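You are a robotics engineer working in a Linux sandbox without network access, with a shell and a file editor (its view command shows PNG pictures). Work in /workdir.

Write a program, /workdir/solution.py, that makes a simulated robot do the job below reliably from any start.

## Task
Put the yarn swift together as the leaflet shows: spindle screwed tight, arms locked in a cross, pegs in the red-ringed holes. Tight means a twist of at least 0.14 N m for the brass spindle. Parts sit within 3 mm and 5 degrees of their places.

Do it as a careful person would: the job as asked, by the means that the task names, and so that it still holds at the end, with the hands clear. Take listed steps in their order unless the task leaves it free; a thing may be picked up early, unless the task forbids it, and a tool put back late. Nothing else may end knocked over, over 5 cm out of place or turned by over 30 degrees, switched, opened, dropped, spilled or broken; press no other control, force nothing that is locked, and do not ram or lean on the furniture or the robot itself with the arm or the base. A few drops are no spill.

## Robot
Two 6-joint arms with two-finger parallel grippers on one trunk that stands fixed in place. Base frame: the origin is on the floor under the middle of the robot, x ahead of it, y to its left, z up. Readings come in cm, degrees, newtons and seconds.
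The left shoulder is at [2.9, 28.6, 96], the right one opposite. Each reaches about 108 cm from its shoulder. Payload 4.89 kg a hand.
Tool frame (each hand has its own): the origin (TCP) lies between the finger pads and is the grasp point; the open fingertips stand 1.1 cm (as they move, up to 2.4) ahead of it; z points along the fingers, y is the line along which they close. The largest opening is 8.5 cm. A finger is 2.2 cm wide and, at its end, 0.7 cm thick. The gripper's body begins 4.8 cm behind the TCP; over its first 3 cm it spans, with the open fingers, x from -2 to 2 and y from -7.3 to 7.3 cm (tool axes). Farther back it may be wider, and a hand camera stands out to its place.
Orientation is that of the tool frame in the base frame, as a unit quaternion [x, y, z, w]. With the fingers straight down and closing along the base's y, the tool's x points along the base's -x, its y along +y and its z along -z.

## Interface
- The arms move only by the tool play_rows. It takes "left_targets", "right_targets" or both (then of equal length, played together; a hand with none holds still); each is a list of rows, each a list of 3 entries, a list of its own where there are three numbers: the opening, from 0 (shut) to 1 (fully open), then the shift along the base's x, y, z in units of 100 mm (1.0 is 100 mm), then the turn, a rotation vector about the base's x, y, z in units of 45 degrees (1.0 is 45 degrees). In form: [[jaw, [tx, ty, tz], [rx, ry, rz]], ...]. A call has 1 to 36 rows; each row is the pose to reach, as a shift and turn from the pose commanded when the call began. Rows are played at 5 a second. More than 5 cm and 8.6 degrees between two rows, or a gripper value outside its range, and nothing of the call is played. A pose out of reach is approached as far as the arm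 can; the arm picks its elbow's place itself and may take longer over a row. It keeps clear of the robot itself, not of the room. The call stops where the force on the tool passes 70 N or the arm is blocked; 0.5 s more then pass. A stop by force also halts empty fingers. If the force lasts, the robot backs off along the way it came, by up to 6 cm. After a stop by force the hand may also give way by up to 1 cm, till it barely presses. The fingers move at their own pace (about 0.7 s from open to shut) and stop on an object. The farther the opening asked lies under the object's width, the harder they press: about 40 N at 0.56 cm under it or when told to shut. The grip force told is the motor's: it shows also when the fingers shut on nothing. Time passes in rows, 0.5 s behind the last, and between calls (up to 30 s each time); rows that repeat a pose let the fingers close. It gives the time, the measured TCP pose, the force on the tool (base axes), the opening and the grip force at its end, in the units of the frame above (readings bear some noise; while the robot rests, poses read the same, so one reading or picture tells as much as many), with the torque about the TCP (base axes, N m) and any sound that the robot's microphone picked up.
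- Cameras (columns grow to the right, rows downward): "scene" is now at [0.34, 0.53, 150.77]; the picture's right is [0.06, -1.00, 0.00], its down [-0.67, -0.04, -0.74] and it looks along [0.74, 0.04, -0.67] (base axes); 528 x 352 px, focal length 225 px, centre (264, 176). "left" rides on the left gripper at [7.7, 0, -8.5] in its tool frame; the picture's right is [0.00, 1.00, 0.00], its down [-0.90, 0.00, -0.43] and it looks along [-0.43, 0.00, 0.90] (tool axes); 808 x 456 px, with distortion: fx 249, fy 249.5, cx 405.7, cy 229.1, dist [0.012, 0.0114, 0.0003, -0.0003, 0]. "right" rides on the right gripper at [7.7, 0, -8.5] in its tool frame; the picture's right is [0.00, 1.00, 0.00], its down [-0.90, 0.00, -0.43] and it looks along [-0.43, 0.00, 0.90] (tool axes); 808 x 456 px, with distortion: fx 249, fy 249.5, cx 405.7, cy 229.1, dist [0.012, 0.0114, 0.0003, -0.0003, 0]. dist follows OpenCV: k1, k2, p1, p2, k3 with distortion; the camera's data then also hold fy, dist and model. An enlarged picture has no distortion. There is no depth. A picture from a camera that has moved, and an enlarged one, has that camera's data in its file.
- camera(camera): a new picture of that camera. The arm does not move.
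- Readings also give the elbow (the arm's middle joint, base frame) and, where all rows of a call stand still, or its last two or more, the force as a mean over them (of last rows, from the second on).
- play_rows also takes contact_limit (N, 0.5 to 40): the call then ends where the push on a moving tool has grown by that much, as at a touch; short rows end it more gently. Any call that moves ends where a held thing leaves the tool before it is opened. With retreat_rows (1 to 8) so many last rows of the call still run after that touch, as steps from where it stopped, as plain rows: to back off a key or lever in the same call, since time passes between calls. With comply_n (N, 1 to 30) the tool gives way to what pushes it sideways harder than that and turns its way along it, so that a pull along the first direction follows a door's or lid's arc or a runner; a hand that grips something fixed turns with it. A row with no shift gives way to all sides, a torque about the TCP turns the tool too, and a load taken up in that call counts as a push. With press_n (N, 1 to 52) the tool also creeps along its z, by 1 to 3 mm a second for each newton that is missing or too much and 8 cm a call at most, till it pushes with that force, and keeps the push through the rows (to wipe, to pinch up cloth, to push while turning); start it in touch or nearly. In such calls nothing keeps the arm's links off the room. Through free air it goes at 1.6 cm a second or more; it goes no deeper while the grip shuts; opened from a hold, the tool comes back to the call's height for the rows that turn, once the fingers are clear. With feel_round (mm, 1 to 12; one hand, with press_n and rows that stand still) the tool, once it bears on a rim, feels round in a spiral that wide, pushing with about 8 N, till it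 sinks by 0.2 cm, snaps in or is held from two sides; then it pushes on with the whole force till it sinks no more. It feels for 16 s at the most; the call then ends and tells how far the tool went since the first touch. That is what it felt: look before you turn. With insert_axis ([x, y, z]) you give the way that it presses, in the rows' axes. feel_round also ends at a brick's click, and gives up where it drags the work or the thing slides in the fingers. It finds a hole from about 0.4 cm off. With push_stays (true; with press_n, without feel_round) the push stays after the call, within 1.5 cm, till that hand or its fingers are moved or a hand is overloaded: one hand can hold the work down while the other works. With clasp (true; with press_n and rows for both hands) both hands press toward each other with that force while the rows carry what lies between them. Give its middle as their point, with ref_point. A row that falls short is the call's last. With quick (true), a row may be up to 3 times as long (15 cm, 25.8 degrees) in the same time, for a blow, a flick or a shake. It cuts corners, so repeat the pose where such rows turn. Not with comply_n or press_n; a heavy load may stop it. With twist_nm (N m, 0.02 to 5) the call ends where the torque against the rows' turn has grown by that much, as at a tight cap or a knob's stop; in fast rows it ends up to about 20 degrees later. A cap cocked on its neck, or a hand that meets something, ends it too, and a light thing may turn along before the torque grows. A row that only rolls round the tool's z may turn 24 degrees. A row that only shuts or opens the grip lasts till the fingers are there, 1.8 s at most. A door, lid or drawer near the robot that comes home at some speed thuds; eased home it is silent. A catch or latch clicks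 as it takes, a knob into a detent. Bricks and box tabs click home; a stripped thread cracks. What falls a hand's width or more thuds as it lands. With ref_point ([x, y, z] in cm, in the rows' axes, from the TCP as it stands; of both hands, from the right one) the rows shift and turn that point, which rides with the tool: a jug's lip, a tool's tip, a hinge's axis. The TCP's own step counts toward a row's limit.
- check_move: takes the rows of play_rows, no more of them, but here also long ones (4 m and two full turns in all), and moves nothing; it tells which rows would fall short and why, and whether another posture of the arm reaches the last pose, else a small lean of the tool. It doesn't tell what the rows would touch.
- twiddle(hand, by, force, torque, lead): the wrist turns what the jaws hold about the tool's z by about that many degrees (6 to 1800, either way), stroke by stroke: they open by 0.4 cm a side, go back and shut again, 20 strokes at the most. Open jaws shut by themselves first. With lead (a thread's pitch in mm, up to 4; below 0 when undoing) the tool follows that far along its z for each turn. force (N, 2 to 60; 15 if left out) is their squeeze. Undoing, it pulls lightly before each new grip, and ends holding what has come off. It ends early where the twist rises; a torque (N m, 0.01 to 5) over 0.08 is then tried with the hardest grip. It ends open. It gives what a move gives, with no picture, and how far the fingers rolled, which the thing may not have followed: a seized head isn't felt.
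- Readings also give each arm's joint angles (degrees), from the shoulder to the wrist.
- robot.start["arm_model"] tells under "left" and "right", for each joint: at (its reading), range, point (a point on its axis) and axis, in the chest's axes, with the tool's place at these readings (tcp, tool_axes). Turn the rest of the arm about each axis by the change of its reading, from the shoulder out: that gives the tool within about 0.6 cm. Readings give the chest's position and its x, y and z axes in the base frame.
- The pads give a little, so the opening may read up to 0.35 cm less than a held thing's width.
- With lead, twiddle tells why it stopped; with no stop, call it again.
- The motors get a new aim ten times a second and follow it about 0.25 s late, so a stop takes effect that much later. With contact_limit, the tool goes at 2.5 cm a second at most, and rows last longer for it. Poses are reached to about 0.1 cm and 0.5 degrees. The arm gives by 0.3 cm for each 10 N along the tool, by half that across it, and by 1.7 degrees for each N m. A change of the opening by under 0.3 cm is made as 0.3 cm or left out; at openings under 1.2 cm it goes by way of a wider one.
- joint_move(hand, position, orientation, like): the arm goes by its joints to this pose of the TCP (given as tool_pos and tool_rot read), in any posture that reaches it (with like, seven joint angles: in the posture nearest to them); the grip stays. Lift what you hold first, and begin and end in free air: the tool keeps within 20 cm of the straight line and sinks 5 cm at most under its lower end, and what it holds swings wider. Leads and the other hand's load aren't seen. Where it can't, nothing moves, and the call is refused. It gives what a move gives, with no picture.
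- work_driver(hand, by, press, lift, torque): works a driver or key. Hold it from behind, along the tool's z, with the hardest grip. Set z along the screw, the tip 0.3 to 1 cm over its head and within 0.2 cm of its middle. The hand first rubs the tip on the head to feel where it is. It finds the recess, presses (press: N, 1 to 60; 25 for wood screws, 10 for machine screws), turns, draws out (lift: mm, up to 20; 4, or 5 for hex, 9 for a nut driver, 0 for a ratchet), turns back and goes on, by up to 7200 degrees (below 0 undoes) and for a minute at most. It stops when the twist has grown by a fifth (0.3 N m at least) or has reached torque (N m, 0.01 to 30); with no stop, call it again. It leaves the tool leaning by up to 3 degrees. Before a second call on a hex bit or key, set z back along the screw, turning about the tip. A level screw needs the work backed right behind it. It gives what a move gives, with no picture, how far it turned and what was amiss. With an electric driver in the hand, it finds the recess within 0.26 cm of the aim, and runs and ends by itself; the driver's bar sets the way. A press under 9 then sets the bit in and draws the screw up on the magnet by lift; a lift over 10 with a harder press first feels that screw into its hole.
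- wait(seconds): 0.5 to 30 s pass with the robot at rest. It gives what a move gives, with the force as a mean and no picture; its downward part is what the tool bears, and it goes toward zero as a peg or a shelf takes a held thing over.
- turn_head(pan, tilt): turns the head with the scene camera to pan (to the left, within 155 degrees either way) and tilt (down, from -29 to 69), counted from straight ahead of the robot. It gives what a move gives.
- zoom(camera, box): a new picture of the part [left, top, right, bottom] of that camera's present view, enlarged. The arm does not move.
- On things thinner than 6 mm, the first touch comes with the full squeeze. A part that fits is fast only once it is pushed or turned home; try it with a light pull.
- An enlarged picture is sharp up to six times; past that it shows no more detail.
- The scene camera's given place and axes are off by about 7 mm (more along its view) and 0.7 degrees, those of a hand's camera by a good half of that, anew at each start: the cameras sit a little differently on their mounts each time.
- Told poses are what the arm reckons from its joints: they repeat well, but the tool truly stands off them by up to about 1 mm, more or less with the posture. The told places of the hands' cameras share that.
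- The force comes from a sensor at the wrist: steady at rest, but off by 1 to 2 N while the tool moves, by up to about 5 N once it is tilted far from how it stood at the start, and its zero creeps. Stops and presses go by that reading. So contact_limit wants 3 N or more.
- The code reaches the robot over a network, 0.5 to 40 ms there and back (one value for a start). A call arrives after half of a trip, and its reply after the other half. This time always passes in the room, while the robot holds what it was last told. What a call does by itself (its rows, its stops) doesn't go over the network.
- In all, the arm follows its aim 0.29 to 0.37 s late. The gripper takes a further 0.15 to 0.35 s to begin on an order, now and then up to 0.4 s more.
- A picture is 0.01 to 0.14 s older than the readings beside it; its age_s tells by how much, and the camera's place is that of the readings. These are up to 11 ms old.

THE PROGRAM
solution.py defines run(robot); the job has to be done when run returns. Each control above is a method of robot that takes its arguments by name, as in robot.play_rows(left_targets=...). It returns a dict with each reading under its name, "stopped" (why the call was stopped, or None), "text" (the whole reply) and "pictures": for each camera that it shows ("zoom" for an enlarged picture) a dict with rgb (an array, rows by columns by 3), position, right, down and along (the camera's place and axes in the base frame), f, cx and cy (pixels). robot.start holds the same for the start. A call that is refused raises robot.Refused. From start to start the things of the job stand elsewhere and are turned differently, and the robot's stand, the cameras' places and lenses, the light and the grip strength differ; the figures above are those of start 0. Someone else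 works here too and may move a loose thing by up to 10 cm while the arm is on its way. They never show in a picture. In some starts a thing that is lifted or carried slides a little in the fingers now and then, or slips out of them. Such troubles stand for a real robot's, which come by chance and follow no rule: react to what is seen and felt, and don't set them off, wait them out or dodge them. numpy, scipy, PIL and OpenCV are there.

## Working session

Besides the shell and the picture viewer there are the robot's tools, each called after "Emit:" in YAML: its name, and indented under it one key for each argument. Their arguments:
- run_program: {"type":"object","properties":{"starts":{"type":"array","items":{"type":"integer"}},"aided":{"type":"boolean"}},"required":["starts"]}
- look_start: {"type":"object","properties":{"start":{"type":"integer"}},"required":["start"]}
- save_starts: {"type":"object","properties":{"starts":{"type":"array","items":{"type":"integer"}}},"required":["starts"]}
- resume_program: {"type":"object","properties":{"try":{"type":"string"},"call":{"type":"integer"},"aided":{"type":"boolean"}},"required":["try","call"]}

Start 0 reads:
t: 0.0
left_tool_pos: [53.25, 17.35, 107.41]
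left_tool_rot: [0.0, 1.0, 0.0, 0.0]
left_force: [-0.1, -0.2, -0.1]
left_ft_torque: [0.04, -0.02, 0.01]
left_gripper_width: 8.51
left_grasp_force: 0.1
left_joint angles: [13.0, 4.0, 0.0, 95.9, 100.0, 90.0, 13.0]
left_elbow: [8.79, 40.59, 138.4]
right_tool_pos: [56.2, -27.26, 107.9]
right_tool_rot: [0.0, 1.0, 0.0, 0.0]
right_force: [-0.1, -0.1, 0.1]
right_ft_torque: [0.01, 0.0, 0.01]
right_gripper_width: 8.51
right_grasp_force: 0.1
right_joint angles: [1.5, 2.6, 0.0, 96.8, 99.3, 90.0, 1.6]
right_elbow: [7.9, -41.3, 138.5]
chest position: [0.0, -0.0, 96.0]
chest axes: [[1.0, 0.0, 0.0], [0.0, 1.0, 0.0], [0.0, 0.0, 1.0]]
head pan, tilt: [3.4, 42.1]
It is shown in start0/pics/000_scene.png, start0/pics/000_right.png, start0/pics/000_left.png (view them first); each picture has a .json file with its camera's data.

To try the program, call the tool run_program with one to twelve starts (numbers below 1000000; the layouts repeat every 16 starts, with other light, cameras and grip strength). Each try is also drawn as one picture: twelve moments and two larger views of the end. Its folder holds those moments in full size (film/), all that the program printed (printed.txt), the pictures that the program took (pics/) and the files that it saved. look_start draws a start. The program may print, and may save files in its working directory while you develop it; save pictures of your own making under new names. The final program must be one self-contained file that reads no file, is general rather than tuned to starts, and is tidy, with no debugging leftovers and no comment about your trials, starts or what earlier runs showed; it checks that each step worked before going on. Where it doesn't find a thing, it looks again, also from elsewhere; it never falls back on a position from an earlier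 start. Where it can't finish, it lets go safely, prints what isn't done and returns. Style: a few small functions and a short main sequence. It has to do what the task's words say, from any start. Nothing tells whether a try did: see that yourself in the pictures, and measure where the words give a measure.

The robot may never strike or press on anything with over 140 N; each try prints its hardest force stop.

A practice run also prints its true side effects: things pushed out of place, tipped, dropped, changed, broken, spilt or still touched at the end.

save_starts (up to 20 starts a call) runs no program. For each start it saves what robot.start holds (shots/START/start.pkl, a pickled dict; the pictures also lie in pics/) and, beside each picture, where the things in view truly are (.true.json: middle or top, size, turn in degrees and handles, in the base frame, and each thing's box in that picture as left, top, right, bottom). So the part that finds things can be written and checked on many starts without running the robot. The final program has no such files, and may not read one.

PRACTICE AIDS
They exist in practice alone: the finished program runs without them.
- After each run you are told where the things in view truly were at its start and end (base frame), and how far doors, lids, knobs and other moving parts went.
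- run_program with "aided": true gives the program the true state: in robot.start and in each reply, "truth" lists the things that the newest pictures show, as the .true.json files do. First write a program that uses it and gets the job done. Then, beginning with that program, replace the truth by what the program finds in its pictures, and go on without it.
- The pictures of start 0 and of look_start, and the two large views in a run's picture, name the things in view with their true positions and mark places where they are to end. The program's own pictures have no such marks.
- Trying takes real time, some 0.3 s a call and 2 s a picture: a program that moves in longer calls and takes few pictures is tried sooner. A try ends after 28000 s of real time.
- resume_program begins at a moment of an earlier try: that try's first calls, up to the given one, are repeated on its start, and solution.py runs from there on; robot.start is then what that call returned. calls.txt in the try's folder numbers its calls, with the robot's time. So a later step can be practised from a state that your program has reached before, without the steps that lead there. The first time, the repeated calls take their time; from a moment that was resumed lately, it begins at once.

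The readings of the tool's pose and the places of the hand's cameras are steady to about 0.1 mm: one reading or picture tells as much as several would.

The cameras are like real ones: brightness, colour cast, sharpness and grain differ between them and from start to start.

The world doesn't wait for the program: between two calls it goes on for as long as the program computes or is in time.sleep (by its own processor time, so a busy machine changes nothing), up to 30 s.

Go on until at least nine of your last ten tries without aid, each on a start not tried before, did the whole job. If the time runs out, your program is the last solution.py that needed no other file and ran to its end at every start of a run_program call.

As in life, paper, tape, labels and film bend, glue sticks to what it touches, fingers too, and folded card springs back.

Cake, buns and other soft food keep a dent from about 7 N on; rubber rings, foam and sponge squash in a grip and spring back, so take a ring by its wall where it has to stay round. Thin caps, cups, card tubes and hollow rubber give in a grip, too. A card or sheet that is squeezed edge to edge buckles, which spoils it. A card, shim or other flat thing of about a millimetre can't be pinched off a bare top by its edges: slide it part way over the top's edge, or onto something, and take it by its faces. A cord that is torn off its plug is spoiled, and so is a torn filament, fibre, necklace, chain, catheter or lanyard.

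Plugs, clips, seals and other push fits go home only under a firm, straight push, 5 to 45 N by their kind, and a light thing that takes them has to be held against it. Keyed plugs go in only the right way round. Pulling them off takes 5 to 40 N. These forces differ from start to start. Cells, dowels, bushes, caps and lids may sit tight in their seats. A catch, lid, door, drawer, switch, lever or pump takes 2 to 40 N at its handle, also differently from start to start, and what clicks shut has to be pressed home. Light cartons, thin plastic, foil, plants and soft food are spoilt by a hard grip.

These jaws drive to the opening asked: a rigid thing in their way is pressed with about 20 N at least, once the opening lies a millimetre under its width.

```bash
cd /workdir; ls -laR . | head -50; cat start0/pics/*.json; nproc; free -g; python3 -V
```

```text
.:
total 16
drwxr-xr-x  4 agent agent 4096 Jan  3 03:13 .
drwxr-xr-x 22 root  root  4096 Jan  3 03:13 ..
drwxr-xr-x  2 agent agent 4096 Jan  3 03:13 pics
drwxr-xr-x  3 agent agent 4096 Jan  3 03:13 start0

./pics:
total 8
drwxr-xr-x 2 agent agent 4096 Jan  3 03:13 .
drwxr-xr-x 4 agent agent 4096 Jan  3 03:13 ..

./start0:
total 12
drwxr-xr-x 3 agent agent 4096 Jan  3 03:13 .
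drwxr-xr-x 4 agent agent 4096 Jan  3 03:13 ..
drwxr-xr-x 2 agent agent 4096 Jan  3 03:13 pics

./start0/pics:
total 1304
drwxr-xr-x 2 agent agent   4096 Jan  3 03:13 .
drwxr-xr-x 3 agent agent   4096 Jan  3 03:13 ..
-rw-r--r-- 1 agent agent    271 Jan  1  1970 000_left.json
-rw-r--r-- 1 agent agent 525347 Jan  1  1970 000_left.png
-rw-r--r-- 1 agent agent    271 Jan  1  1970 000_right.json
-rw-r--r-- 1 agent agent 465427 Jan  1  1970 000_right.png
-rw-r--r-- 1 agent agent    192 Jan  1  1970 000_scene.json
-rw-r--r-- 1 agent agent 319014 Jan  1  1970 000_scene.png
{"position": [45.5, 17.42, 115.83], "right": [-0.0003, 1.0, -0.0009], "down": [0.9025, 0.0007, 0.4308], "along": [0.4308, -0.0008, -0.9025], "f": 249.0, "cx": 405.7, "cy": 229.1, "fy": 249.5, "dist": [0.012, 0.0114, 0.0003, -0.0003, 0], "model": "radial", "age_s": 0.051}{"position": [48.45, -27.17, 116.46], "right": [0.0012, 1.0, -0.0002], "down": [0.9025, -0.001, 0.4308], "along": [0.4308, -0.0007, -0.9025], "f": 249.0, "cx": 405.7, "cy": 229.1, "fy": 249.5, "dist": [0.012, 0.0114, 0.0003, -0.0003, 0], "model": "radial", "age_s": 0.05}{"position": [0.34, 0.53, 150.77], "right": [0.0593, -0.9982, 0.0], "down": [-0.6696, -0.0398, -0.7417], "along": [0.7403, 0.044, -0.6708], "f": 224.9, "cx": 264.0, "cy": 176.0, "age_s": 0.04}2
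               total        used        free      shared  buff/cache   available
Mem:               3           0           3           0           0           3
Swap:              0           0           0
Python 3.13.15
```

View /workdir/start0/pics/000_scene.png

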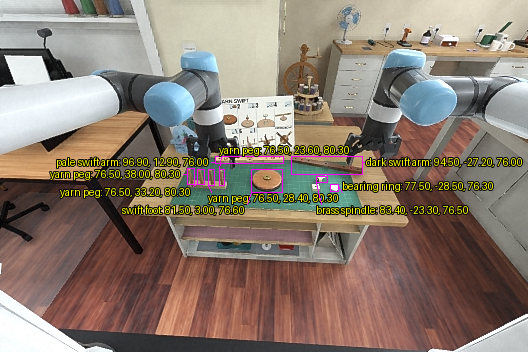

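View /workdir/start0/pics/000_right.png

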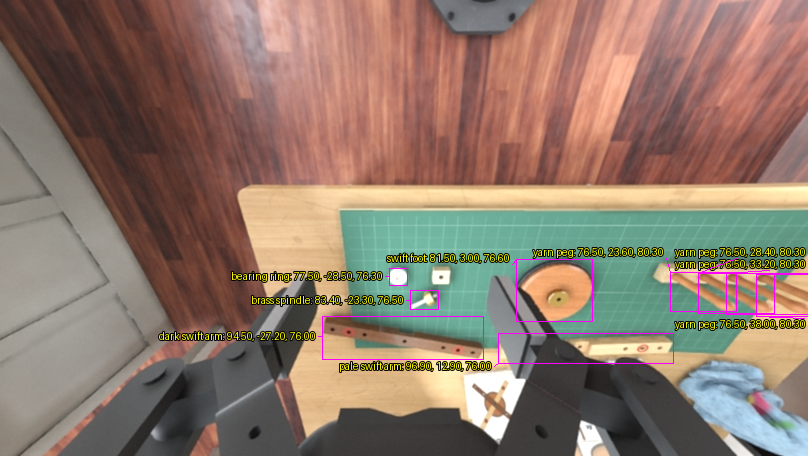

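View /workdir/start0/pics/000_left.png

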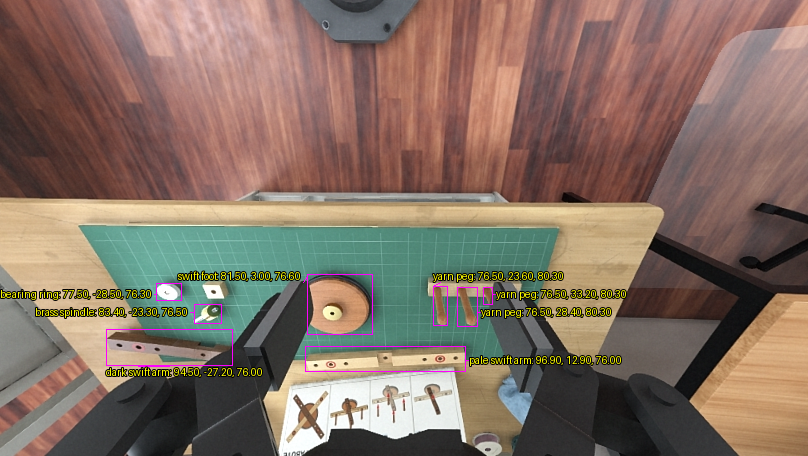

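Emit:
save_starts:
  starts: [0,1,2,3,4,5,6,7,8,9,10,11,12,13,14,15]

```text
shots/0: start.pkl, pics/000_scene.true.json, pics/000_right.true.json, pics/000_left.true.json
shots/1: start.pkl, pics/000_scene.true.json, pics/000_right.true.json, pics/000_left.true.json
shots/2: start.pkl, pics/000_scene.true.json, pics/000_right.true.json, pics/000_left.true.json
shots/3: start.pkl, pics/000_scene.true.json, pics/000_right.true.json, pics/000_left.true.json
shots/4: start.pkl, pics/000_scene.true.json, pics/000_right.true.json, pics/000_left.true.json
shots/5: start.pkl, pics/000_scene.true.json, pics/000_right.true.json, pics/000_left.true.json
shots/6: start.pkl, pics/000_scene.true.json, pics/000_right.true.json, pics/000_left.true.json
shots/7: start.pkl, pics/000_scene.true.json, pics/000_right.true.json, pics/000_left.true.json
shots/8: start.pkl, pics/000_scene.true.json, pics/000_right.true.json, pics/000_left.true.json
shots/9: start.pkl, pics/000_scene.true.json, pics/000_right.true.json, pics/000_left.true.json
shots/10: start.pkl, pics/000_scene.true.json, pics/000_right.true.json, pics/000_left.true.json
shots/11: start.pkl, pics/000_scene.true.json, pics/000_right.true.json, pics/000_left.true.json
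shots/12: start.pkl, pics/000_scene.true.json, pics/000_right.true.json, pics/000_left.true.json
shots/13: start.pkl, pics/000_scene.true.json, pics/000_right.true.json, pics/000_left.true.json
shots/14: start.pkl, pics/000_scene.true.json, pics/000_right.true.json, pics/000_left.true.json
shots/15: start.pkl, pics/000_scene.true.json, pics/000_right.true.json, pics/000_left.true.json
```

Emit:
look_start:
  start: 1

```text
t: 0.0
left_tool_pos: [53.2, 17.79, 103.49]
left_tool_rot: [0.001, 1.0, 0.0, 0.001]
left_force: [0.1, 0.0, -0.1]
left_ft_torque: [0.0, 0.01, 0.0]
left_gripper_width: 8.52
left_grasp_force: 0.1
left_joint angles: [12.5, 4.8, 0.0, 101.0, 105.9, 90.0, 12.4]
left_elbow: [9.3, 40.48, 138.3]
right_tool_pos: [60.2, -31.74, 106.57]
right_tool_rot: [0.0, 1.0, 0.0, 0.0]
right_force: [0.1, 0.1, -0.1]
right_ft_torque: [-0.01, 0.02, 0.0]
right_gripper_width: 8.52
right_grasp_force: 0.0
right_joint angles: [-3.3, 6.8, 0.0, 94.1, 100.9, 90.0, -3.3]
right_elbow: [11.1, -41.6, 138.2]
chest position: [0.01, 0.01, 96.0]
chest axes: [[1.0, 0.0, 0.0], [0.0, 1.0, 0.0], [0.0, 0.0, 1.0]]
head pan, tilt: [-5.0, 43.5]
pictures: runs/002_start1/pics/000_scene.png, runs/002_start1/pics/000_right.png, runs/002_start1/pics/000_left.png
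```

```bash
cd /workdir; cat shots/0/pics/000_scene.true.json; echo; python3 -c "
import pickle
d=pickle.load(open('shots/0/start.pkl','rb'))
for k,v in d.items():
    if k=='pictures':
        for c,p in v.items(): print(c,{a:(b if a!='rgb' else b.shape) for a,b in p.items()})
    else: print(k,repr(v))
"; pip list 2>/dev/null
```

```text
{"time_s": 0.0, "things": [{"name": "bearing ring", "centre": [77.5, -28.5, 76.3], "size": [3.6, 3.6, 0.8], "yaw": -90.0, "tilt": 0, "foot_top_z": [75.9, 76.7], "box": [330, 184, 338, 191]}, {"name": "pale swift arm", "centre": [96.9, 12.9, 76.0], "size": [36.0, 3.2, 1.8], "yaw": -85.0, "tilt": 0, "foot_top_z": [75.1, 76.9], "box": [215, 156, 283, 163]}, {"name": "dark swift arm", "centre": [94.5, -27.2, 76.0], "size": [36.0, 3.2, 1.8], "yaw": 77.0, "tilt": 0, "foot_top_z": [75.1, 76.9], "box": [291, 156, 362, 174]}, {"name": "yarn peg", "centre": [76.5, 38.0, 80.3], "size": [1.7, 1.7, 10.1], "yaw": -90.0, "tilt": 0, "foot_top_z": [75.3, 85.4], "box": [187, 168, 194, 184]}, {"name": "yarn peg", "centre": [76.5, 33.2, 80.3], "size": [1.7, 1.7, 10.1], "yaw": -90.0, "tilt": 0, "foot_top_z": [75.3, 85.4], "box": [197, 169, 204, 184]}, {"name": "yarn peg", "centre": [76.5, 28.4, 80.3], "size": [1.7, 1.7, 10.1], "yaw": -90.0, "tilt": 0, "foot_top_z": [75.3, 85.4], "box": [208, 169, 214, 185]}, {"name": "yarn peg", "centre": [76.5, 23.6, 80.3], "size": [1.7, 1.7, 10.1], "yaw": -90.0, "tilt": 0, "foot_top_z": [75.3, 85.4], "box": [219, 169, 224, 185]}, {"name": "brass spindle", "centre": [83.4, -23.3, 76.5], "size": [2.8, 2.8, 6.2], "yaw": -53.0, "tilt": 90, "foot_top_z": [75.1, 77.9], "box": [316, 176, 327, 182]}, {"name": "swift foot", "centre": [81.5, 3.0, 76.6], "size": [15.0, 15.0, 3.0], "yaw": -90.0, "tilt": 0, "foot_top_z": [75.1, 78.1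], "box": [251, 169, 282, 192]}]}
stopped None
text 't: 0.0\nleft_tool_pos: [53.25, 17.35, 107.41]\nleft_tool_rot: [0.0, 1.0, 0.0, 0.0]\nleft_force: [-0.1, -0.2, -0.1]\nleft_ft_torque: [0.04, -0.02, 0.01]\nleft_gripper_width: 8.51\nleft_grasp_force: 0.1\nleft_joint angles: [13.0, 4.0, 0.0, 95.9, 100.0, 90.0, 13.0]\nleft_elbow: [8.79, 40.59, 138.4]\nright_tool_pos: [56.2, -27.26, 107.9]\nright_tool_rot: [0.0, 1.0, 0.0, 0.0]\nright_force: [-0.1, -0.1, 0.1]\nright_ft_torque: [0.01, 0.0, 0.01]\nright_gripper_width: 8.51\nright_grasp_force: 0.1\nright_joint angles: [1.5, 2.6, 0.0, 96.8, 99.3, 90.0, 1.6]\nright_elbow: [7.9, -41.3, 138.5]\nchest position: [0.0, -0.0, 96.0]\nchest axes: [[1.0, 0.0, 0.0], [0.0, 1.0, 0.0], [0.0, 0.0, 1.0]]\nhead pan, tilt: [3.4, 42.1]'
t 0.0
left_tool_pos [53.25, 17.35, 107.41]
left_tool_rot [0.0, 1.0, 0.0, 0.0]
left_force [-0.1, -0.2, -0.1]
left_ft_torque [0.04, -0.02, 0.01]
left_gripper_width 8.51
left_grasp_force 0.1
left_joint angles [13.0, 4.0, 0.0, 95.9, 100.0, 90.0, 13.0]
left_elbow [8.79, 40.59, 138.4]
right_tool_pos [56.2, -27.26, 107.9]
right_tool_rot [0.0, 1.0, 0.0, 0.0]
right_force [-0.1, -0.1, 0.1]
right_ft_torque [0.01, 0.0, 0.01]
right_gripper_width 8.51
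right_grasp_force 0.1
right_joint angles [1.5, 2.6, 0.0, 96.8, 99.3, 90.0, 1.6]
right_elbow [7.9, -41.3, 138.5]
chest position [0.0, -0.0, 96.0]
chest axes [[1.0, 0.0, 0.0], [0.0, 1.0, 0.0], [0.0, 0.0, 1.0]]
head pan, tilt [3.4, 42.1]
scene {'position': array([  0.34,   0.53, 150.77]), 'right': array([ 0.0593, -0.9982,  0.    ]), 'down': array([-0.6696, -0.0398, -0.7417]), 'along': array([ 0.7403,  0.044 , -0.6708]), 'f': 224.9, 'cx': 264.0, 'cy': 176.0, 'age_s': 0.04, 'rgb': (352, 528, 3)}
right {'position': array([ 48.45, -27.17, 116.46]), 'right': array([ 1.2e-03,  1.0e+00, -2.0e-04]), 'down': array([ 0.9025, -0.001 ,  0.4308]), 'along': array([ 4.308e-01, -7.000e-04, -9.025e-01]), 'f': 249.0, 'cx': 405.7, 'cy': 229.1, 'fy': 249.5, 'dist': array([ 0.012 ,  0.0114,  0.0003, -0.0003,  0.    ]), 'model': 'radial', 'age_s': 0.05, 'rgb': (456, 808, 3)}
left {'position': array([ 45.5 ,  17.42, 115.83]), 'right': array([-3.e-04,  1.e+00, -9.e-04]), 'down': array([9.025e-01, 7.000e-04, 4.308e-01]), 'along': array([ 4.308e-01, -8.000e-04, -9.025e-01]), 'f': 249.0, 'cx': 405.7, 'cy': 229.1, 'fy': 249.5, 'dist': array([ 0.012 ,  0.0114,  0.0003, -0.0003,  0.    ]), 'model': 'radial', 'age_s': 0.051, 'rgb': (456, 808, 3)}
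arm_model {'left': {'at': [12.96, 4.03, 0.01, 95.94, 99.96, 89.96, 12.98], 'range': [[-170.0, 170.0], [-95.0, 112.0], [0.0, 0.0], [2.0, 164.0], [-66.0, 273.0], [-170.0, 170.0], [-175.0, 175.0]], 'point': [[6.0, 42.0, 0.0], [2.91, 28.55, 0.0], [2.91, 28.55, 0.0], [8.75, 40.65, 42.4], [46.38, 31.99, 35.61], [43.53, 19.62, 35.61], [53.27, 17.37, 25.61]], 'axis': [[0.0, 0.0, -1.0], [0.2242, 0.9745, 0.0], [0.0, 0.0, 0.0], [0.2242, 0.9745, 0.0], [-0.2242, -0.9745, 0.0], [0.9745, -0.2242, 0.0], [0.0001, 0.0007, 1.0]], 'slides': [False, False, False, False, False, False, False], 'tcp': [53.27, 17.36, 11.41], 'tool_axes': [[-1.0, -0.0004, 0.0001], [-0.0004, 1.0, -0.0007], [-0.0001, -0.0007, -1.0]]}, 'right': {'at': [1.51, 2.56, 0.0, 96.76, 99.29, 89.99, 1.56], 'range': [[-170.0, 170.0], [-95.0, 112.0], [0.0, 0.0], [2.0, 164.0], [-66.0, 273.0], [-170.0, 170.0], [-175.0, 175.0]], 'point': [[6.0, -42.0, 0.0], [5.64, -28.2, 0.0], [5.64, -28.2, 0.0], [7.88, -41.25, 42.46], [46.55, -40.23, 36.11], [46.21, -27.54, 36.11], [56.21, -27.27, 26.11]], 'axis': [[0.0, 0.0, 1.0], [-0.0264, 0.9997, 0.0], [0.0, 0.0, 0.0], [-0.0264, 0.9997, 0.0], [0.0264, -0.9997, 0.0], [-0.9997, -0.0264, 0.0004], [-0.0004, 0.0001, -1.0]], 'slides': [False, False, False, False, False, False, False], 'tcp': [56.2, -27.27, 11.9], 'tool_axes': [[-1.0, 0.0008, 0.0004], [0.0008, 1.0, 0.0001], [-0.0004, 0.0001, -1.0]]}}
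```

```bash
cd /workdir; python3 -c "
import json
for s in range(16):
    seen={}
    for c in ['scene','left','right']:
        d=json.load(open(f'shots/{s}/pics/000_{c}.true.json'))
        L=d if isinstance(d,list) else d.get('things',d)
        if c=='scene':
            print('---',s)
            for t in L: print({k:v for k,v in t.items() if k!='box'})
"  | cut -c1-200 | head -170
```

```text
--- 0
{'name': 'bearing ring', 'centre': [77.5, -28.5, 76.3], 'size': [3.6, 3.6, 0.8], 'yaw': -90.0, 'tilt': 0, 'foot_top_z': [75.9, 76.7]}
{'name': 'pale swift arm', 'centre': [96.9, 12.9, 76.0], 'size': [36.0, 3.2, 1.8], 'yaw': -85.0, 'tilt': 0, 'foot_top_z': [75.1, 76.9]}
{'name': 'dark swift arm', 'centre': [94.5, -27.2, 76.0], 'size': [36.0, 3.2, 1.8], 'yaw': 77.0, 'tilt': 0, 'foot_top_z': [75.1, 76.9]}
{'name': 'yarn peg', 'centre': [76.5, 38.0, 80.3], 'size': [1.7, 1.7, 10.1], 'yaw': -90.0, 'tilt': 0, 'foot_top_z': [75.3, 85.4]}
{'name': 'yarn peg', 'centre': [76.5, 33.2, 80.3], 'size': [1.7, 1.7, 10.1], 'yaw': -90.0, 'tilt': 0, 'foot_top_z': [75.3, 85.4]}
{'name': 'yarn peg', 'centre': [76.5, 28.4, 80.3], 'size': [1.7, 1.7, 10.1], 'yaw': -90.0, 'tilt': 0, 'foot_top_z': [75.3, 85.4]}
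{'name': 'yarn peg', 'centre': [76.5, 23.6, 80.3], 'size': [1.7, 1.7, 10.1], 'yaw': -90.0, 'tilt': 0, 'foot_top_z': [75.3, 85.4]}
{'name': 'brass spindle', 'centre': [83.4, -23.3, 76.5], 'size': [2.8, 2.8, 6.2], 'yaw': -53.0, 'tilt': 90, 'foot_top_z': [75.1, 77.9]}
{'name': 'swift foot', 'centre': [81.5, 3.0, 76.6], 'size': [15.0, 15.0, 3.0], 'yaw': -90.0, 'tilt': 0, 'foot_top_z': [75.1, 78.1]}
--- 1
{'name': 'bearing ring', 'centre': [77.5, -38.5, 76.3], 'size': [3.6, 3.6, 0.8], 'yaw': -90.0, 'tilt': 0, 'foot_top_z': [75.9, 76.7]}
{'name': 'pale swift arm', 'centre': [92.7, 15.5, 76.0], 'size': [36.0, 3.2, 1.8], 'yaw': -88.0, 'tilt': 0, 'foot_top_z': [75.1, 76.9]}
{'name': 'dark swift arm', 'centre': [89.9, -34.4, 76.0], 'size': [36.0, 3.2, 1.8], 'yaw': 90.0, 'tilt': 0, 'foot_top_z': [75.1, 76.9]}
{'name': 'yarn peg', 'centre': [76.5, 28.0, 80.3], 'size': [1.7, 1.7, 10.1], 'yaw': -90.0, 'tilt': 0, 'foot_top_z': [75.3, 85.4]}
{'name': 'yarn peg', 'centre': [76.5, 23.2, 80.3], 'size': [1.7, 1.7, 10.1], 'yaw': -90.0, 'tilt': 0, 'foot_top_z': [75.3, 85.4]}
{'name': 'yarn peg', 'centre': [76.5, 18.4, 80.3], 'size': [1.7, 1.7, 10.1], 'yaw': -90.0, 'tilt': 0, 'foot_top_z': [75.3, 85.4]}
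{'name': 'yarn peg', 'centre': [76.5, 13.6, 80.3], 'size': [1.7, 1.7, 10.1], 'yaw': -90.0, 'tilt': 0, 'foot_top_z': [75.3, 85.4]}
{'name': 'brass spindle', 'centre': [73.6, -19.1, 76.5], 'size': [2.8, 2.8, 6.2], 'yaw': 28.0, 'tilt': 90, 'foot_top_z': [75.1, 77.9]}
{'name': 'swift foot', 'centre': [81.5, -7.0, 76.6], 'size': [15.0, 15.0, 3.0], 'yaw': -90.0, 'tilt': 0, 'foot_top_z': [75.1, 78.1]}
--- 2
{'name': 'bearing ring', 'centre': [77.5, -23.5, 76.3], 'size': [3.6, 3.6, 0.8], 'yaw': -90.0, 'tilt': 0, 'foot_top_z': [75.9, 76.7]}
{'name': 'pale swift arm', 'centre': [92.7, 30.5, 76.0], 'size': [36.0, 3.2, 1.8], 'yaw': -88.0, 'tilt': 0, 'foot_top_z': [75.1, 76.9]}
{'name': 'dark swift arm', 'centre': [92.7, -14.5, 76.0], 'size': [36.0, 3.2, 1.8], 'yaw': -92.0, 'tilt': 0, 'foot_top_z': [75.1, 76.9]}
{'name': 'yarn peg', 'centre': [76.5, 43.0, 80.3], 'size': [1.7, 1.7, 10.1], 'yaw': -90.0, 'tilt': 0, 'foot_top_z': [75.3, 85.4]}
{'name': 'yarn peg', 'centre': [76.5, 38.2, 80.3], 'size': [1.7, 1.7, 10.1], 'yaw': -90.0, 'tilt': 0, 'foot_top_z': [75.3, 85.4]}
{'name': 'yarn peg', 'centre': [76.5, 33.4, 80.3], 'size': [1.7, 1.7, 10.1], 'yaw': -90.0, 'tilt': 0, 'foot_top_z': [75.3, 85.4]}
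{'name': 'yarn peg', 'centre': [76.5, 28.6, 80.3], 'size': [1.7, 1.7, 10.1], 'yaw': -90.0, 'tilt': 0, 'foot_top_z': [75.3, 85.4]}
{'name': 'brass spindle', 'centre': [78.6, -18.2, 76.7], 'size': [2.8, 2.8, 6.2], 'yaw': -114.0, 'tilt': 84, 'foot_top_z': [74.6, 78.7]}
{'name': 'swift foot', 'centre': [81.5, 8.0, 76.6], 'size': [15.0, 15.0, 3.0], 'yaw': -90.0, 'tilt': 0, 'foot_top_z': [75.1, 78.1]}
{'name': 'yarn swift project board', 'centre': [81.5, 8.0, 75.4], 'size': [84.0, 35.0, 2.9], 'yaw': -90.0, 'tilt': 0, 'foot_top_z': [74.0, 76.9]}
--- 3
{'name': 'bearing ring', 'centre': [77.5, -33.5, 76.3], 'size': [3.6, 3.6, 0.8], 'yaw': -90.0, 'tilt': 0, 'foot_top_z': [75.9, 76.7]}
{'name': 'pale swift arm', 'centre': [97.4, 28.6, 76.0], 'size': [36.0, 3.2, 1.8], 'yaw': -173.0, 'tilt': 0, 'foot_top_z': [75.1, 76.9]}
{'name': 'dark swift arm', 'centre': [91.1, -29.5, 76.0], 'size': [36.0, 3.2, 1.8], 'yaw': 78.0, 'tilt': 0, 'foot_top_z': [75.1, 76.9]}
{'name': 'yarn peg', 'centre': [76.5, 33.0, 80.3], 'size': [1.7, 1.7, 10.1], 'yaw': -90.0, 'tilt': 0, 'foot_top_z': [75.3, 85.4]}
{'name': 'yarn peg', 'centre': [76.5, 28.2, 80.3], 'size': [1.7, 1.7, 10.1], 'yaw': -90.0, 'tilt': 0, 'foot_top_z': [75.3, 85.4]}
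{'name': 'yarn peg', 'centre': [76.5, 23.4, 80.3], 'size': [1.7, 1.7, 10.1], 'yaw': -90.0, 'tilt': 0, 'foot_top_z': [75.3, 85.4]}
{'name': 'yarn peg', 'centre': [76.5, 18.6, 80.3], 'size': [1.7, 1.7, 10.1], 'yaw': -90.0, 'tilt': 0, 'foot_top_z': [75.3, 85.4]}
{'name': 'brass spindle', 'centre': [80.6, -16.7, 76.5], 'size': [2.8, 2.8, 6.2], 'yaw': -37.0, 'tilt': 90, 'foot_top_z': [75.1, 77.9]}
--- 4
{'name': 'bearing ring', 'centre': [77.5, -23.5, 76.3], 'size': [3.6, 3.6, 0.8], 'yaw': -90.0, 'tilt': 0, 'foot_top_z': [75.9, 76.7]}
{'name': 'pale swift arm', 'centre': [90.5, 40.4, 76.0], 'size': [36.0, 3.2, 1.8], 'yaw': 112.0, 'tilt': 0, 'foot_top_z': [75.1, 76.9]}
{'name': 'dark swift arm', 'centre': [92.7, -14.5, 76.0], 'size': [36.0, 3.2, 1.8], 'yaw': -92.0, 'tilt': 0, 'foot_top_z': [75.1, 76.9]}
{'name': 'yarn peg', 'centre': [76.5, 43.0, 80.3], 'size': [1.7, 1.7, 10.1], 'yaw': -90.0, 'tilt': 0, 'foot_top_z': [75.3, 85.4]}
{'name': 'yarn peg', 'centre': [76.5, 38.2, 80.3], 'size': [1.7, 1.7, 10.1], 'yaw': -90.0, 'tilt': 0, 'foot_top_z': [75.3, 85.4]}
{'name': 'yarn peg', 'centre': [76.5, 33.4, 80.3], 'size': [1.7, 1.7, 10.1], 'yaw': -90.0, 'tilt': 0, 'foot_top_z': [75.3, 85.4]}
{'name': 'yarn peg', 'centre': [76.5, 28.6, 80.3], 'size': [1.7, 1.7, 10.1], 'yaw': -90.0, 'tilt': 0, 'foot_top_z': [75.3, 85.4]}
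{'name': 'brass spindle', 'centre': [81.8, -15.4, 76.5], 'size': [2.8, 2.8, 6.2], 'yaw': -124.0, 'tilt': 90, 'foot_top_z': [75.1, 77.9]}
{'name': 'swift foot', 'centre': [81.5, 8.0, 76.6], 'size': [15.0, 15.0, 3.0], 'yaw': -90.0, 'tilt': 0, 'foot_top_z': [75.1, 78.1]}
{'name': 'yarn swift project board', 'centre': [81.5, 8.0, 75.4], 'size': [84.0, 35.0, 2.9], 'yaw': -90.0, 'tilt': 0, 'foot_top_z': [74.0, 76.9]}
--- 5
{'name': 'bearing ring', 'centre': [77.5, -28.5, 76.3], 'size': [3.6, 3.6, 0.8], 'yaw': -90.0, 'tilt': 0, 'foot_top_z': [75.9, 76.7]}
{'name': 'pale swift arm', 'centre': [90.4, 30.9, 76.0], 'size': [36.0, 3.2, 1.8], 'yaw': 101.0, 'tilt': 0, 'foot_top_z': [75.1, 76.9]}
{'name': 'dark swift arm', 'centre': [92.7, -19.5, 76.0], 'size': [36.0, 3.2, 1.8], 'yaw': -92.0, 'tilt': 0, 'foot_top_z': [75.1, 76.9]}
{'name': 'yarn peg', 'centre': [76.5, 38.0, 80.3], 'size': [1.7, 1.7, 10.1], 'yaw': -90.0, 'tilt': 0, 'foot_top_z': [75.3, 85.4]}
{'name': 'yarn peg', 'centre': [76.5, 33.2, 80.3], 'size': [1.7, 1.7, 10.1], 'yaw': -90.0, 'tilt': 0, 'foot_top_z': [75.3, 85.4]}
{'name': 'yarn peg', 'centre': [76.5, 28.4, 80.3], 'size': [1.7, 1.7, 10.1], 'yaw': -90.0, 'tilt': 0, 'foot_top_z': [75.3, 85.4]}
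{'name': 'yarn peg', 'centre': [76.5, 23.6, 80.3], 'size': [1.7, 1.7, 10.1], 'yaw': -90.0, 'tilt': 0, 'foot_top_z': [75.3, 85.4]}
{'name': 'brass spindle', 'centre': [85.3, -25.0, 76.5], 'size': [2.8, 2.8, 6.2], 'yaw': 48.0, 'tilt': 90, 'foot_top_z': [75.1, 77.9]}
--- 6
{'name': 'bearing ring', 'centre': [77.5, -33.5, 76.3], 'size': [3.6, 3.6, 0.8], 'yaw': -90.0, 'tilt': 0, 'foot_top_z': [75.9, 76.7]}
{'name': 'pale swift arm', 'centre': [86.2, 33.5, 76.0], 'size': [36.0, 3.2, 1.8], 'yaw': 94.0, 'tilt': 0, 'foot_top_z': [75.1, 76.9]}
{'name': 'dark swift arm', 'centre': [92.7, -24.5, 76.0], 'size': [36.0, 3.2, 1.8], 'yaw': -92.0, 'tilt': 0, 'foot_top_z': [75.1, 76.9]}
{'name': 'yarn peg', 'centre': [76.5, 33.0, 80.3], 'size': [1.7, 1.7, 10.1], 'yaw': -90.0, 'tilt': 0, 'foot_top_z': [75.3, 85.4]}
{'name': 'yarn peg', 'centre': [76.5, 28.2, 80.3], 'size': [1.7, 1.7, 10.1], 'yaw': -90.0, 'tilt': 0, 'foot_top_z': [75.3, 85.4]}
{'name': 'yarn peg', 'centre': [76.5, 23.4, 80.3], 'size': [1.7, 1.7, 10.1], 'yaw': -90.0, 'tilt': 0, 'foot_top_z': [75.3, 85.4]}
{'name': 'yarn peg', 'centre': [76.5, 18.6, 80.3], 'size': [1.7, 1.7, 10.1], 'yaw': -90.0, 'tilt': 0, 'foot_top_z': [75.3, 85.4]}
{'name': 'brass spindle', 'centre': [72.3, -28.2, 76.5], 'size': [2.8, 2.8, 6.2], 'yaw': 52.0, 'tilt': 90, 'foot_top_z': [75.1, 77.9]}
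--- 7
{'name': 'bearing ring', 'centre': [77.5, -23.5, 76.3], 'size': [3.6, 3.6, 0.8], 'yaw': -90.0, 'tilt': 0, 'foot_top_z': [75.9, 76.7]}
{'name': 'pale swift arm', 'centre': [85.2, 40.2, 76.0], 'size': [36.0, 3.2, 1.8], 'yaw': 82.0, 'tilt': 0, 'foot_top_z': [75.1, 76.9]}
{'name': 'dark swift arm', 'centre': [93.7, -19.3, 76.0], 'size': [36.0, 3.2, 1.8], 'yaw': 95.0, 'tilt': 0, 'foot_top_z': [75.1, 76.9]}
{'name': 'yarn peg', 'centre': [76.5, 43.0, 80.3], 'size': [1.7, 1.7, 10.1], 'yaw': -90.0, 'tilt': 0, 'foot_top_z': [75.3, 85.4]}
{'name': 'yarn peg', 'centre': [76.5, 38.2, 80.3], 'size': [1.7, 1.7, 10.1], 'yaw': -90.0, 'tilt': 0, 'foot_top_z': [75.3, 85.4]}
{'name': 'yarn peg', 'centre': [76.5, 33.4, 80.3], 'size': [1.7, 1.7, 10.1], 'yaw': -90.0, 'tilt': 0, 'foot_top_z': [75.3, 85.4]}
{'name': 'yarn peg', 'centre': [76.5, 28.6, 80.3], 'size': [1.7, 1.7, 10.1], 'yaw': -90.0, 'tilt': 0, 'foot_top_z': [75.3, 85.4]}
{'name': 'brass spindle', 'centre': [75.4, -6.3, 76.5], 'size': [2.8, 2.8, 6.2], 'yaw': 78.0, 'tilt': 90, 'foot_top_z': [75.1, 77.9]}
--- 8
{'name': 'bearing ring', 'centre': [77.5, -33.5, 76.3], 'size': [3.6, 3.6, 0.8], 'yaw': -90.0, 'tilt': 0, 'foot_top_z': [75.9, 76.7]}
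{'name': 'pale swift arm', 'centre': [82.5, 34.4, 76.0], 'size': [36.0, 3.2, 1.8], 'yaw': -86.0, 'tilt': 0, 'foot_top_z': [75.1, 76.9]}
{'name': 'dark swift arm', 'centre': [92.7, -24.5, 76.0], 'size': [36.0, 3.2, 1.8], 'yaw': -92.0, 'tilt': 0, 'foot_top_z': [75.1, 76.9]}
{'name': 'yarn peg', 'centre': [76.5, 33.0, 80.3], 'size': [1.7, 1.7, 10.1], 'yaw': -90.0, 'tilt': 0, 'foot_top_z': [75.3, 85.4]}
{'name': 'yarn peg', 'centre': [76.5, 28.2, 80.3], 'size': [1.7, 1.7, 10.1], 'yaw': -90.0, 'tilt': 0, 'foot_top_z': [75.3, 85.4]}
{'name': 'yarn peg', 'centre': [76.5, 23.4, 80.3], 'size': [1.7, 1.7, 10.1], 'yaw': -90.0, 'tilt': 0, 'foot_top_z': [75.3, 85.4]}
{'name': 'yarn peg', 'centre': [76.5, 18.6, 80.3], 'size': [1.7, 1.7, 10.1], 'yaw': -90.0, 'tilt': 0, 'foot_top_z': [75.3, 85.4]}
{'name': 'brass spindle', 'centre': [86.4, -27.9, 76.5], 'size': [2.8, 2.8, 6.2], 'yaw': 159.0, 'tilt': 90, 'foot_top_z': [75.1, 77.9]}
{'name': 'swift foot', 'centre': [81.5, -2.0, 76.6], 'size': [15.0, 15.0, 3.0], 'yaw': -90.0, 'tilt': 0, 'foot_top_z': [75.1, 78.1]}
{'name': 'yarn swift project board', 'centre': [81.5, -2.0, 75.4], 'size': [84.0, 35.0, 2.9], 'yaw': -90.0, 'tilt': 0, 'foot_top_z': [74.0, 76.9]}
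--- 9
{'name': 'bearing ring', 'centre': [82.5, -33.5, 76.3], 'size': [3.6, 3.6, 0.8], 'yaw': -90.0, 'tilt': 0, 'foot_top_z': [75.9, 76.7]}
{'name': 'pale swift arm', 'centre': [94.7, 29.8, 76.0], 'size': [36.0, 3.2, 1.8], 'yaw': -112.0, 'tilt': 0, 'foot_top_z': [75.1, 76.9]}
{'name': 'dark swift arm', 'centre': [97.7, -24.5, 76.0], 'size': [36.0, 3.2, 1.8], 'yaw': -92.0, 'tilt': 0, 'foot_top_z': [75.1, 76.9]}
{'name': 'yarn peg', 'centre': [81.5, 33.0, 80.3], 'size': [1.7, 1.7, 10.1], 'yaw': -90.0, 'tilt': 0, 'foot_top_z': [75.3, 85.4]}
{'name': 'yarn peg', 'centre': [81.5, 28.2, 80.3], 'size': [1.7, 1.7, 10.1], 'yaw': -90.0, 'tilt': 0, 'foot_top_z': [75.3, 85.4]}
{'name': 'yarn peg', 'centre': [81.5, 23.4, 80.3], 'size': [1.7, 1.7, 10.1], 'yaw': -90.0, 'tilt': 0, 'foot_top_z': [75.3, 85.4]}
{'name': 'yarn peg', 'centre': [81.5, 18.6, 80.3], 'size': [1.7, 1.7, 10.1], 'yaw': -90.0, 'tilt': 0, 'foot_top_z': [75.3, 85.4]}
{'name': 'brass spindle', 'centre': [77.6, -24.7, 76.5], 'size': [2.8, 2.8, 6.2], 'yaw': -47.0, 'tilt': 90, 'foot_top_z': [75.1, 77.9]}
{'name': 'swift foot', 'centre': [86.5, -2.0, 76.6], 'size': [15.0, 15.0, 3.0], 'yaw': -90.0, 'tilt': 0, 'foot_top_z': [75.1, 78.1]}
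{'name': 'yarn swift project board', 'centre': [86.5, -2.0, 75.4], 'size': [84.0, 35.0, 2.9], 'yaw': -90.0, 'tilt': 0, 'foot_top_z': [74.0, 76.9]}
--- 10
{'name': 'bearing ring', 'centre': [77.5, -23.5, 76.3], 'size': [3.6, 3.6, 0.8], 'yaw': -90.0, 'tilt': 0, 'foot_top_z': [75.9, 76.7]}
{'name': 'pale swift arm', 'centre': [94.1, 37.5, 76.0], 'size': [36.0, 3.2, 1.8], 'yaw': -99.0, 'tilt': 0, 'foot_top_z': [75.1, 76.9]}
{'name': 'dark swift arm', 'centre': [92.7, -14.5, 76.0], 'size': [36.0, 3.2, 1.8], 'yaw': -92.0, 'tilt': 0, 'foot_top_z': [75.1, 76.9]}
{'name': 'yarn peg', 'centre': [76.5, 43.0, 80.3], 'size': [1.7, 1.7, 10.1], 'yaw': -90.0, 'tilt': 0, 'foot_top_z': [75.3, 85.4]}
{'name': 'yarn peg', 'centre': [76.5, 38.2, 80.3], 'size': [1.7, 1.7, 10.1], 'yaw': -90.0, 'tilt': 0, 'foot_top_z': [75.3, 85.4]}
{'name': 'yarn peg', 'centre': [76.5, 33.4, 80.3], 'size': [1.7, 1.7, 10.1], 'yaw': -90.0, 'tilt': 0, 'foot_top_z': [75.3, 85.4]}
{'name': 'yarn peg', 'centre': [76.5, 28.6, 80.3], 'size': [1.7, 1.7, 10.1], 'yaw': -90.0, 'tilt': 0, 'foot_top_z': [75.3, 85.4]}
{'name': 'brass spindle', 'centre': [86.2, -15.0, 76.5], 'size': [2.8, 2.8, 6.2], 'yaw': 63.0, 'tilt': 90, 'foot_top_z': [75.1, 77.9]}
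--- 11
{'name': 'bearing ring', 'centre': [82.5, -23.5, 76.3], 'size': [3.6, 3.6, 0.8], 'yaw': -90.0, 'tilt': 0, 'foot_top_z': [75.9, 76.7]}
{'name': 'pale swift arm', 'centre': [94.6, 40.3, 76.0], 'size': [36.0, 3.2, 1.8], 'yaw': -71.0, 'tilt': 0, 'foot_top_z': [75.1, 76.9]}
{'name': 'dark swift arm', 'centre': [97.7, -14.5, 76.0], 'size': [36.0, 3.2, 1.8], 'yaw': -92.0, 'tilt': 0, 'foot_top_z': [75.1, 76.9]}
{'name': 'yarn peg', 'centre': [81.5, 43.0, 80.3], 'size': [1.7, 1.7, 10.1], 'yaw': -90.0, 'tilt': 0, 'foot_top_z': [75.3, 85.4]}
{'name': 'yarn peg', 'centre': [81.5, 38.2, 80.3], 'size': [1.7, 1.7, 10.1], 'yaw': -90.0, 'tilt': 0, 'foot_top_z': [75.3, 85.4]}
{'name': 'yarn peg', 'centre': [81.5, 33.4, 80.3], 'size': [1.7, 1.7, 10.1], 'yaw': -90.0, 'tilt': 0, 'foot_top_z': [75.3, 85.4]}
{'name': 'yarn peg', 'centre': [81.5, 28.6, 80.3], 'size': [1.7, 1.7, 10.1], 'yaw': -90.0, 'tilt': 0, 'foot_top_z': [75.3, 85.4]}
{'name': 'brass spindle', 'centre': [88.7, -3.3, 76.5], 'size': [2.8, 2.8, 6.2], 'yaw': -3.0, 'tilt': 90, 'foot_top_z': [75.1, 77.9]}
--- 12
{'name': 'bearing ring', 'centre': [77.5, -18.5, 76.3], 'size': [3.6, 3.6, 0.8], 'yaw': -90.0, 'tilt': 0, 'foot_top_z': [75.9, 76.7]}
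{'name': 'pale swift arm', 'centre': [94.6, 44.3, 76.0], 'size': [36.0, 3.2, 1.8], 'yaw': -90.0, 'tilt': 0, 'foot_top_z': [75.1, 76.9]}
{'name': 'dark swift arm', 'centre': [92.7, -9.5, 76.0], 'size': [36.0, 3.2, 1.8], 'yaw': -92.0, 'tilt': 0, 'foot_top_z': [75.1, 76.9]}
{'name': 'yarn peg', 'centre': [76.5, 48.0, 80.3], 'size': [1.7, 1.7, 10.1], 'yaw': -90.0, 'tilt': 0, 'foot_top_z': [75.3, 85.4]}
{'name': 'yarn peg', 'centre': [76.5, 43.2, 80.3], 'size': [1.7, 1.7, 10.1], 'yaw': -90.0, 'tilt': 0, 'foot_top_z': [75.3, 85.4]}
{'name': 'yarn peg', 'centre': [76.5, 38.4, 80.3], 'size': [1.7, 1.7, 10.1], 'yaw': -90.0, 'tilt': 0, 'foot_top_z': [75.3, 85.4]}
{'name': 'yarn peg', 'centre': [76.5, 33.6, 80.3], 'size': [1.7, 1.7, 10.1], 'yaw': -90.0, 'tilt': 0, 'foot_top_z': [75.3, 85.4]}
{'name': 'brass spindle', 'centre': [80.5, 2.2, 76.5], 'size': [2.8, 2.8, 6.2], 'yaw': -127.0, 'tilt': 90, 'foot_top_z': [75.1, 77.9]}
{'name': 'swift foot', 'centre': [81.5, 13.0, 76.6], 'size': [15.0, 15.0, 3.0], 'yaw': -90.0, 'tilt': 0, 'foot_top_z': [75.1, 78.1]}
{'name': 'yarn swift project board', 'centre': [81.5, 13.0, 75.4], 'size': [84.0, 35.0, 2.9], 'yaw': -90.0, 'tilt': 0, 'foot_top_z': [74.0, 76.9]}
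--- 13
{'name': 'bearing ring', 'centre': [77.5, -18.5, 76.3], 'size': [3.6, 3.6, 0.8], 'yaw': -90.0, 'tilt': 0, 'foot_top_z': [75.9, 76.7]}
{'name': 'pale swift arm', 'centre': [89.3, 42.4, 76.0], 'size': [36.0, 3.2, 1.8], 'yaw': -86.0, 'tilt': 0, 'foot_top_z': [75.1, 76.9]}
{'name': 'dark swift arm', 'centre': [92.7, -9.5, 76.0], 'size': [36.0, 3.2, 1.8], 'yaw': -92.0, 'tilt': 0, 'foot_top_z': [75.1, 76.9]}
{'name': 'yarn peg', 'centre': [76.5, 48.0, 80.3], 'size': [1.7, 1.7, 10.1], 'yaw': -90.0, 'tilt': 0, 'foot_top_z': [75.3, 85.4]}
{'name': 'yarn peg', 'centre': [76.5, 43.2, 80.3], 'size': [1.7, 1.7, 10.1], 'yaw': -90.0, 'tilt': 0, 'foot_top_z': [75.3, 85.4]}
{'name': 'yarn peg', 'centre': [76.5, 38.4, 80.3], 'size': [1.7, 1.7, 10.1], 'yaw': -90.0, 'tilt': 0, 'foot_top_z': [75.3, 85.4]}
{'name': 'yarn peg', 'centre': [76.5, 33.6, 80.3], 'size': [1.7, 1.7, 10.1], 'yaw': -90.0, 'tilt': 0, 'foot_top_z': [75.3, 85.4]}
{'name': 'brass spindle', 'centre': [87.1, -8.0, 76.5], 'size': [2.8, 2.8, 6.2], 'yaw': -140.0, 'tilt': 90, 'foot_top_z': [75.1, 77.9]}
{'name': 'swift foot', 'centre': [81.5, 13.0, 76.6], 'size': [15.0, 15.0, 3.0], 'yaw': -90.0, 'tilt': 0, 'foot_top_z': [75.1, 78.1]}
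--- 14
{'name': 'bearing ring', 'centre': [77.5, -28.5, 76.3], 'size': [3.6, 3.6, 0.8], 'yaw': -90.0, 'tilt': 0, 'foot_top_z': [75.9, 76.7]}
{'name': 'pale swift arm', 'centre': [83.3, 30.2, 76.0], 'size': [36.0, 3.2, 1.8], 'yaw': 88.0, 'tilt': 0, 'foot_top_z': [75.1, 76.9]}
{'name': 'dark swift arm', 'centre': [92.7, -19.5, 76.0], 'size': [36.0, 3.2, 1.8], 'yaw': -92.0, 'tilt': 0, 'foot_top_z': [75.1, 76.9]}
{'name': 'yarn peg', 'centre': [76.5, 38.0, 80.3], 'size': [1.7, 1.7, 10.1], 'yaw': -90.0, 'tilt': 0, 'foot_top_z': [75.3, 85.4]}
{'name': 'yarn peg', 'centre': [76.5, 33.2, 80.3], 'size': [1.7, 1.7, 10.1], 'yaw': -90.0, 'tilt': 0, 'foot_top_z': [75.3, 85.4]}
{'name': 'yarn peg', 'centre': [76.5, 28.4, 80.3], 'size': [1.7, 1.7, 10.1], 'yaw': -90.0, 'tilt': 0, 'foot_top_z': [75.3, 85.4]}
{'name': 'yarn peg', 'centre': [76.5, 23.6, 80.3], 'size': [1.7, 1.7, 10.1], 'yaw': -90.0, 'tilt': 0, 'foot_top_z': [75.3, 85.4]}
{'name': 'brass spindle', 'centre': [78.8, -8.1, 76.5], 'size': [2.8, 2.8, 6.2], 'yaw': 60.0, 'tilt': 90, 'foot_top_z': [75.1, 77.9]}
{'name': 'swift foot', 'centre': [81.5, 3.0, 76.6], 'size': [15.0, 15.0, 3.0], 'yaw': -90.0, 'tilt': 0, 'foot_top_z': [75.1, 78.1]}
{'name': 'yarn swift project board', 'centre': [81.5, 3.0, 75.4], 'size': [84.0, 35.0, 2.9], 'yaw': -90.0, 'tilt': 0, 'foot_top_z': [74.0, 76.9]}
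--- 15
{'name': 'bearing ring', 'centre': [77.5, -28.5, 76.3], 'size': [3.6, 3.6, 0.8], 'yaw': -90.0, 'tilt': 0, 'foot_top_z': [75.9, 76.7]}
{'name': 'pale swift arm', 'centre': [90.3, 34.1, 76.0], 'size': [36.0, 3.2, 1.8], 'yaw': -64.0, 'tilt': 0, 'foot_top_z': [75.1, 76.9]}
{'name': 'dark swift arm', 'centre': [87.4, -26.6, 76.0], 'size': [36.0, 3.2, 1.8], 'yaw': -87.0, 'tilt': 0, 'foot_top_z': [75.1, 76.9]}
{'name': 'yarn peg', 'centre': [76.5, 38.0, 80.3], 'size': [1.7, 1.7, 10.1], 'yaw': -90.0, 'tilt': 0, 'foot_top_z': [75.3, 85.4]}
{'name': 'yarn peg', 'centre': [76.5, 33.2, 80.3], 'size': [1.7, 1.7, 10.1], 'yaw': -90.0, 'tilt': 0, 'foot_top_z': [75.3, 85.4]}
{'name': 'yarn peg', 'centre': [76.5, 28.4, 80.3], 'size': [1.7, 1.7, 10.1], 'yaw': -90.0, 'tilt': 0, 'foot_top_z': [75.3, 85.4]}
{'name': 'yarn peg', 'centre': [76.5, 23.6, 80.3], 'size': [1.7, 1.7, 10.1], 'yaw': -90.0, 'tilt': 0, 'foot_top_z': [75.3, 85.4]}
{'name': 'brass spindle', 'centre': [73.9, -21.8, 76.5], 'size': [2.8, 2.8, 6.2], 'yaw': 11.0, 'tilt': 90, 'foot_top_z': [75.1, 77.9]}
{'name': 'swift foot', 'centre': [81.5, 3.0, 76.6], 'size': [15.0, 15.0, 3.0], 'yaw': -90.0, 'tilt': 0, 'foot_top_z': [75.1, 78.1]}
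{'name': 'yarn swift project board', 'centre': [81.5, 3.0, 75.4], 'size': [84.0, 35.0, 2.9], 'yaw': -90.0, 'tilt': 0, 'foot_top_z': [74.0, 76.9]}
```

```bash
cd /workdir; mkdir -p v; cat > mont.py <<'E'
import sys, cv2, numpy as np
def mont(files, out, cols=2, scale=1.0):
    ims=[cv2.imread(f) for f in files]
    h=max(i.shape[0] for i in ims); w=max(i.shape[1] for i in ims)
    res=[]
    for f,i in zip(files,ims):
        c=np.zeros((h,w,3),np.uint8); c[:i.shape[0],:i.shape[1]]=i
        c=cv2.resize(c,None,fx=scale,fy=scale,interpolation=cv2.INTER_AREA if scale<1 else cv2.INTER_CUBIC)
        cv2.putText(c,f[-34:],(4,14),0,0.45,(0,255,255),1)
        res.append(c)
    while len(res)%cols: res.append(np.zeros_like(res[0]))
    cv2.imwrite(out,np.vstack([np.hstack(res[i:i+cols]) for i in range(0,len(res),cols)]))
if __name__=='__main__':
    mont(sys.argv[4:],sys.argv[1],int(sys.argv[2]),float(sys.argv[3]))
E
python3 mont.py v/a.png 3 1 shots/{1,2,3,4,5,6,7,8,9}/pics/000_scene.png; python3 mont.py v/b.png 2 1 shots/{2,3,7,8}/pics/000_{left,right}.png
cat > solution.py <<'E'
import numpy as np
def run(robot):
    for b in ([210,90,300,165],[180,140,280,205],[280,140,380,205]):
        r=robot.zoom(camera='scene',box=b)
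        p=r['pictures']['zoom']
        print({k:(v if k!='rgb' else v.shape) for k,v in p.items()}, r['text'])
    for b in ([270,350,470,456],[140,260,260,340],[290,260,410,340],[420,260,540,340],[290,330,480,390]):
        r=robot.zoom(camera='left',box=b)
        p=r['pictures']['zoom']
        print({k:(v if k!='rgb' else v.shape) for k,v in p.items()}, r['text'])
    print([m for m in dir(robot) if not m.startswith('_')])
E
```

```text
(no output)
```

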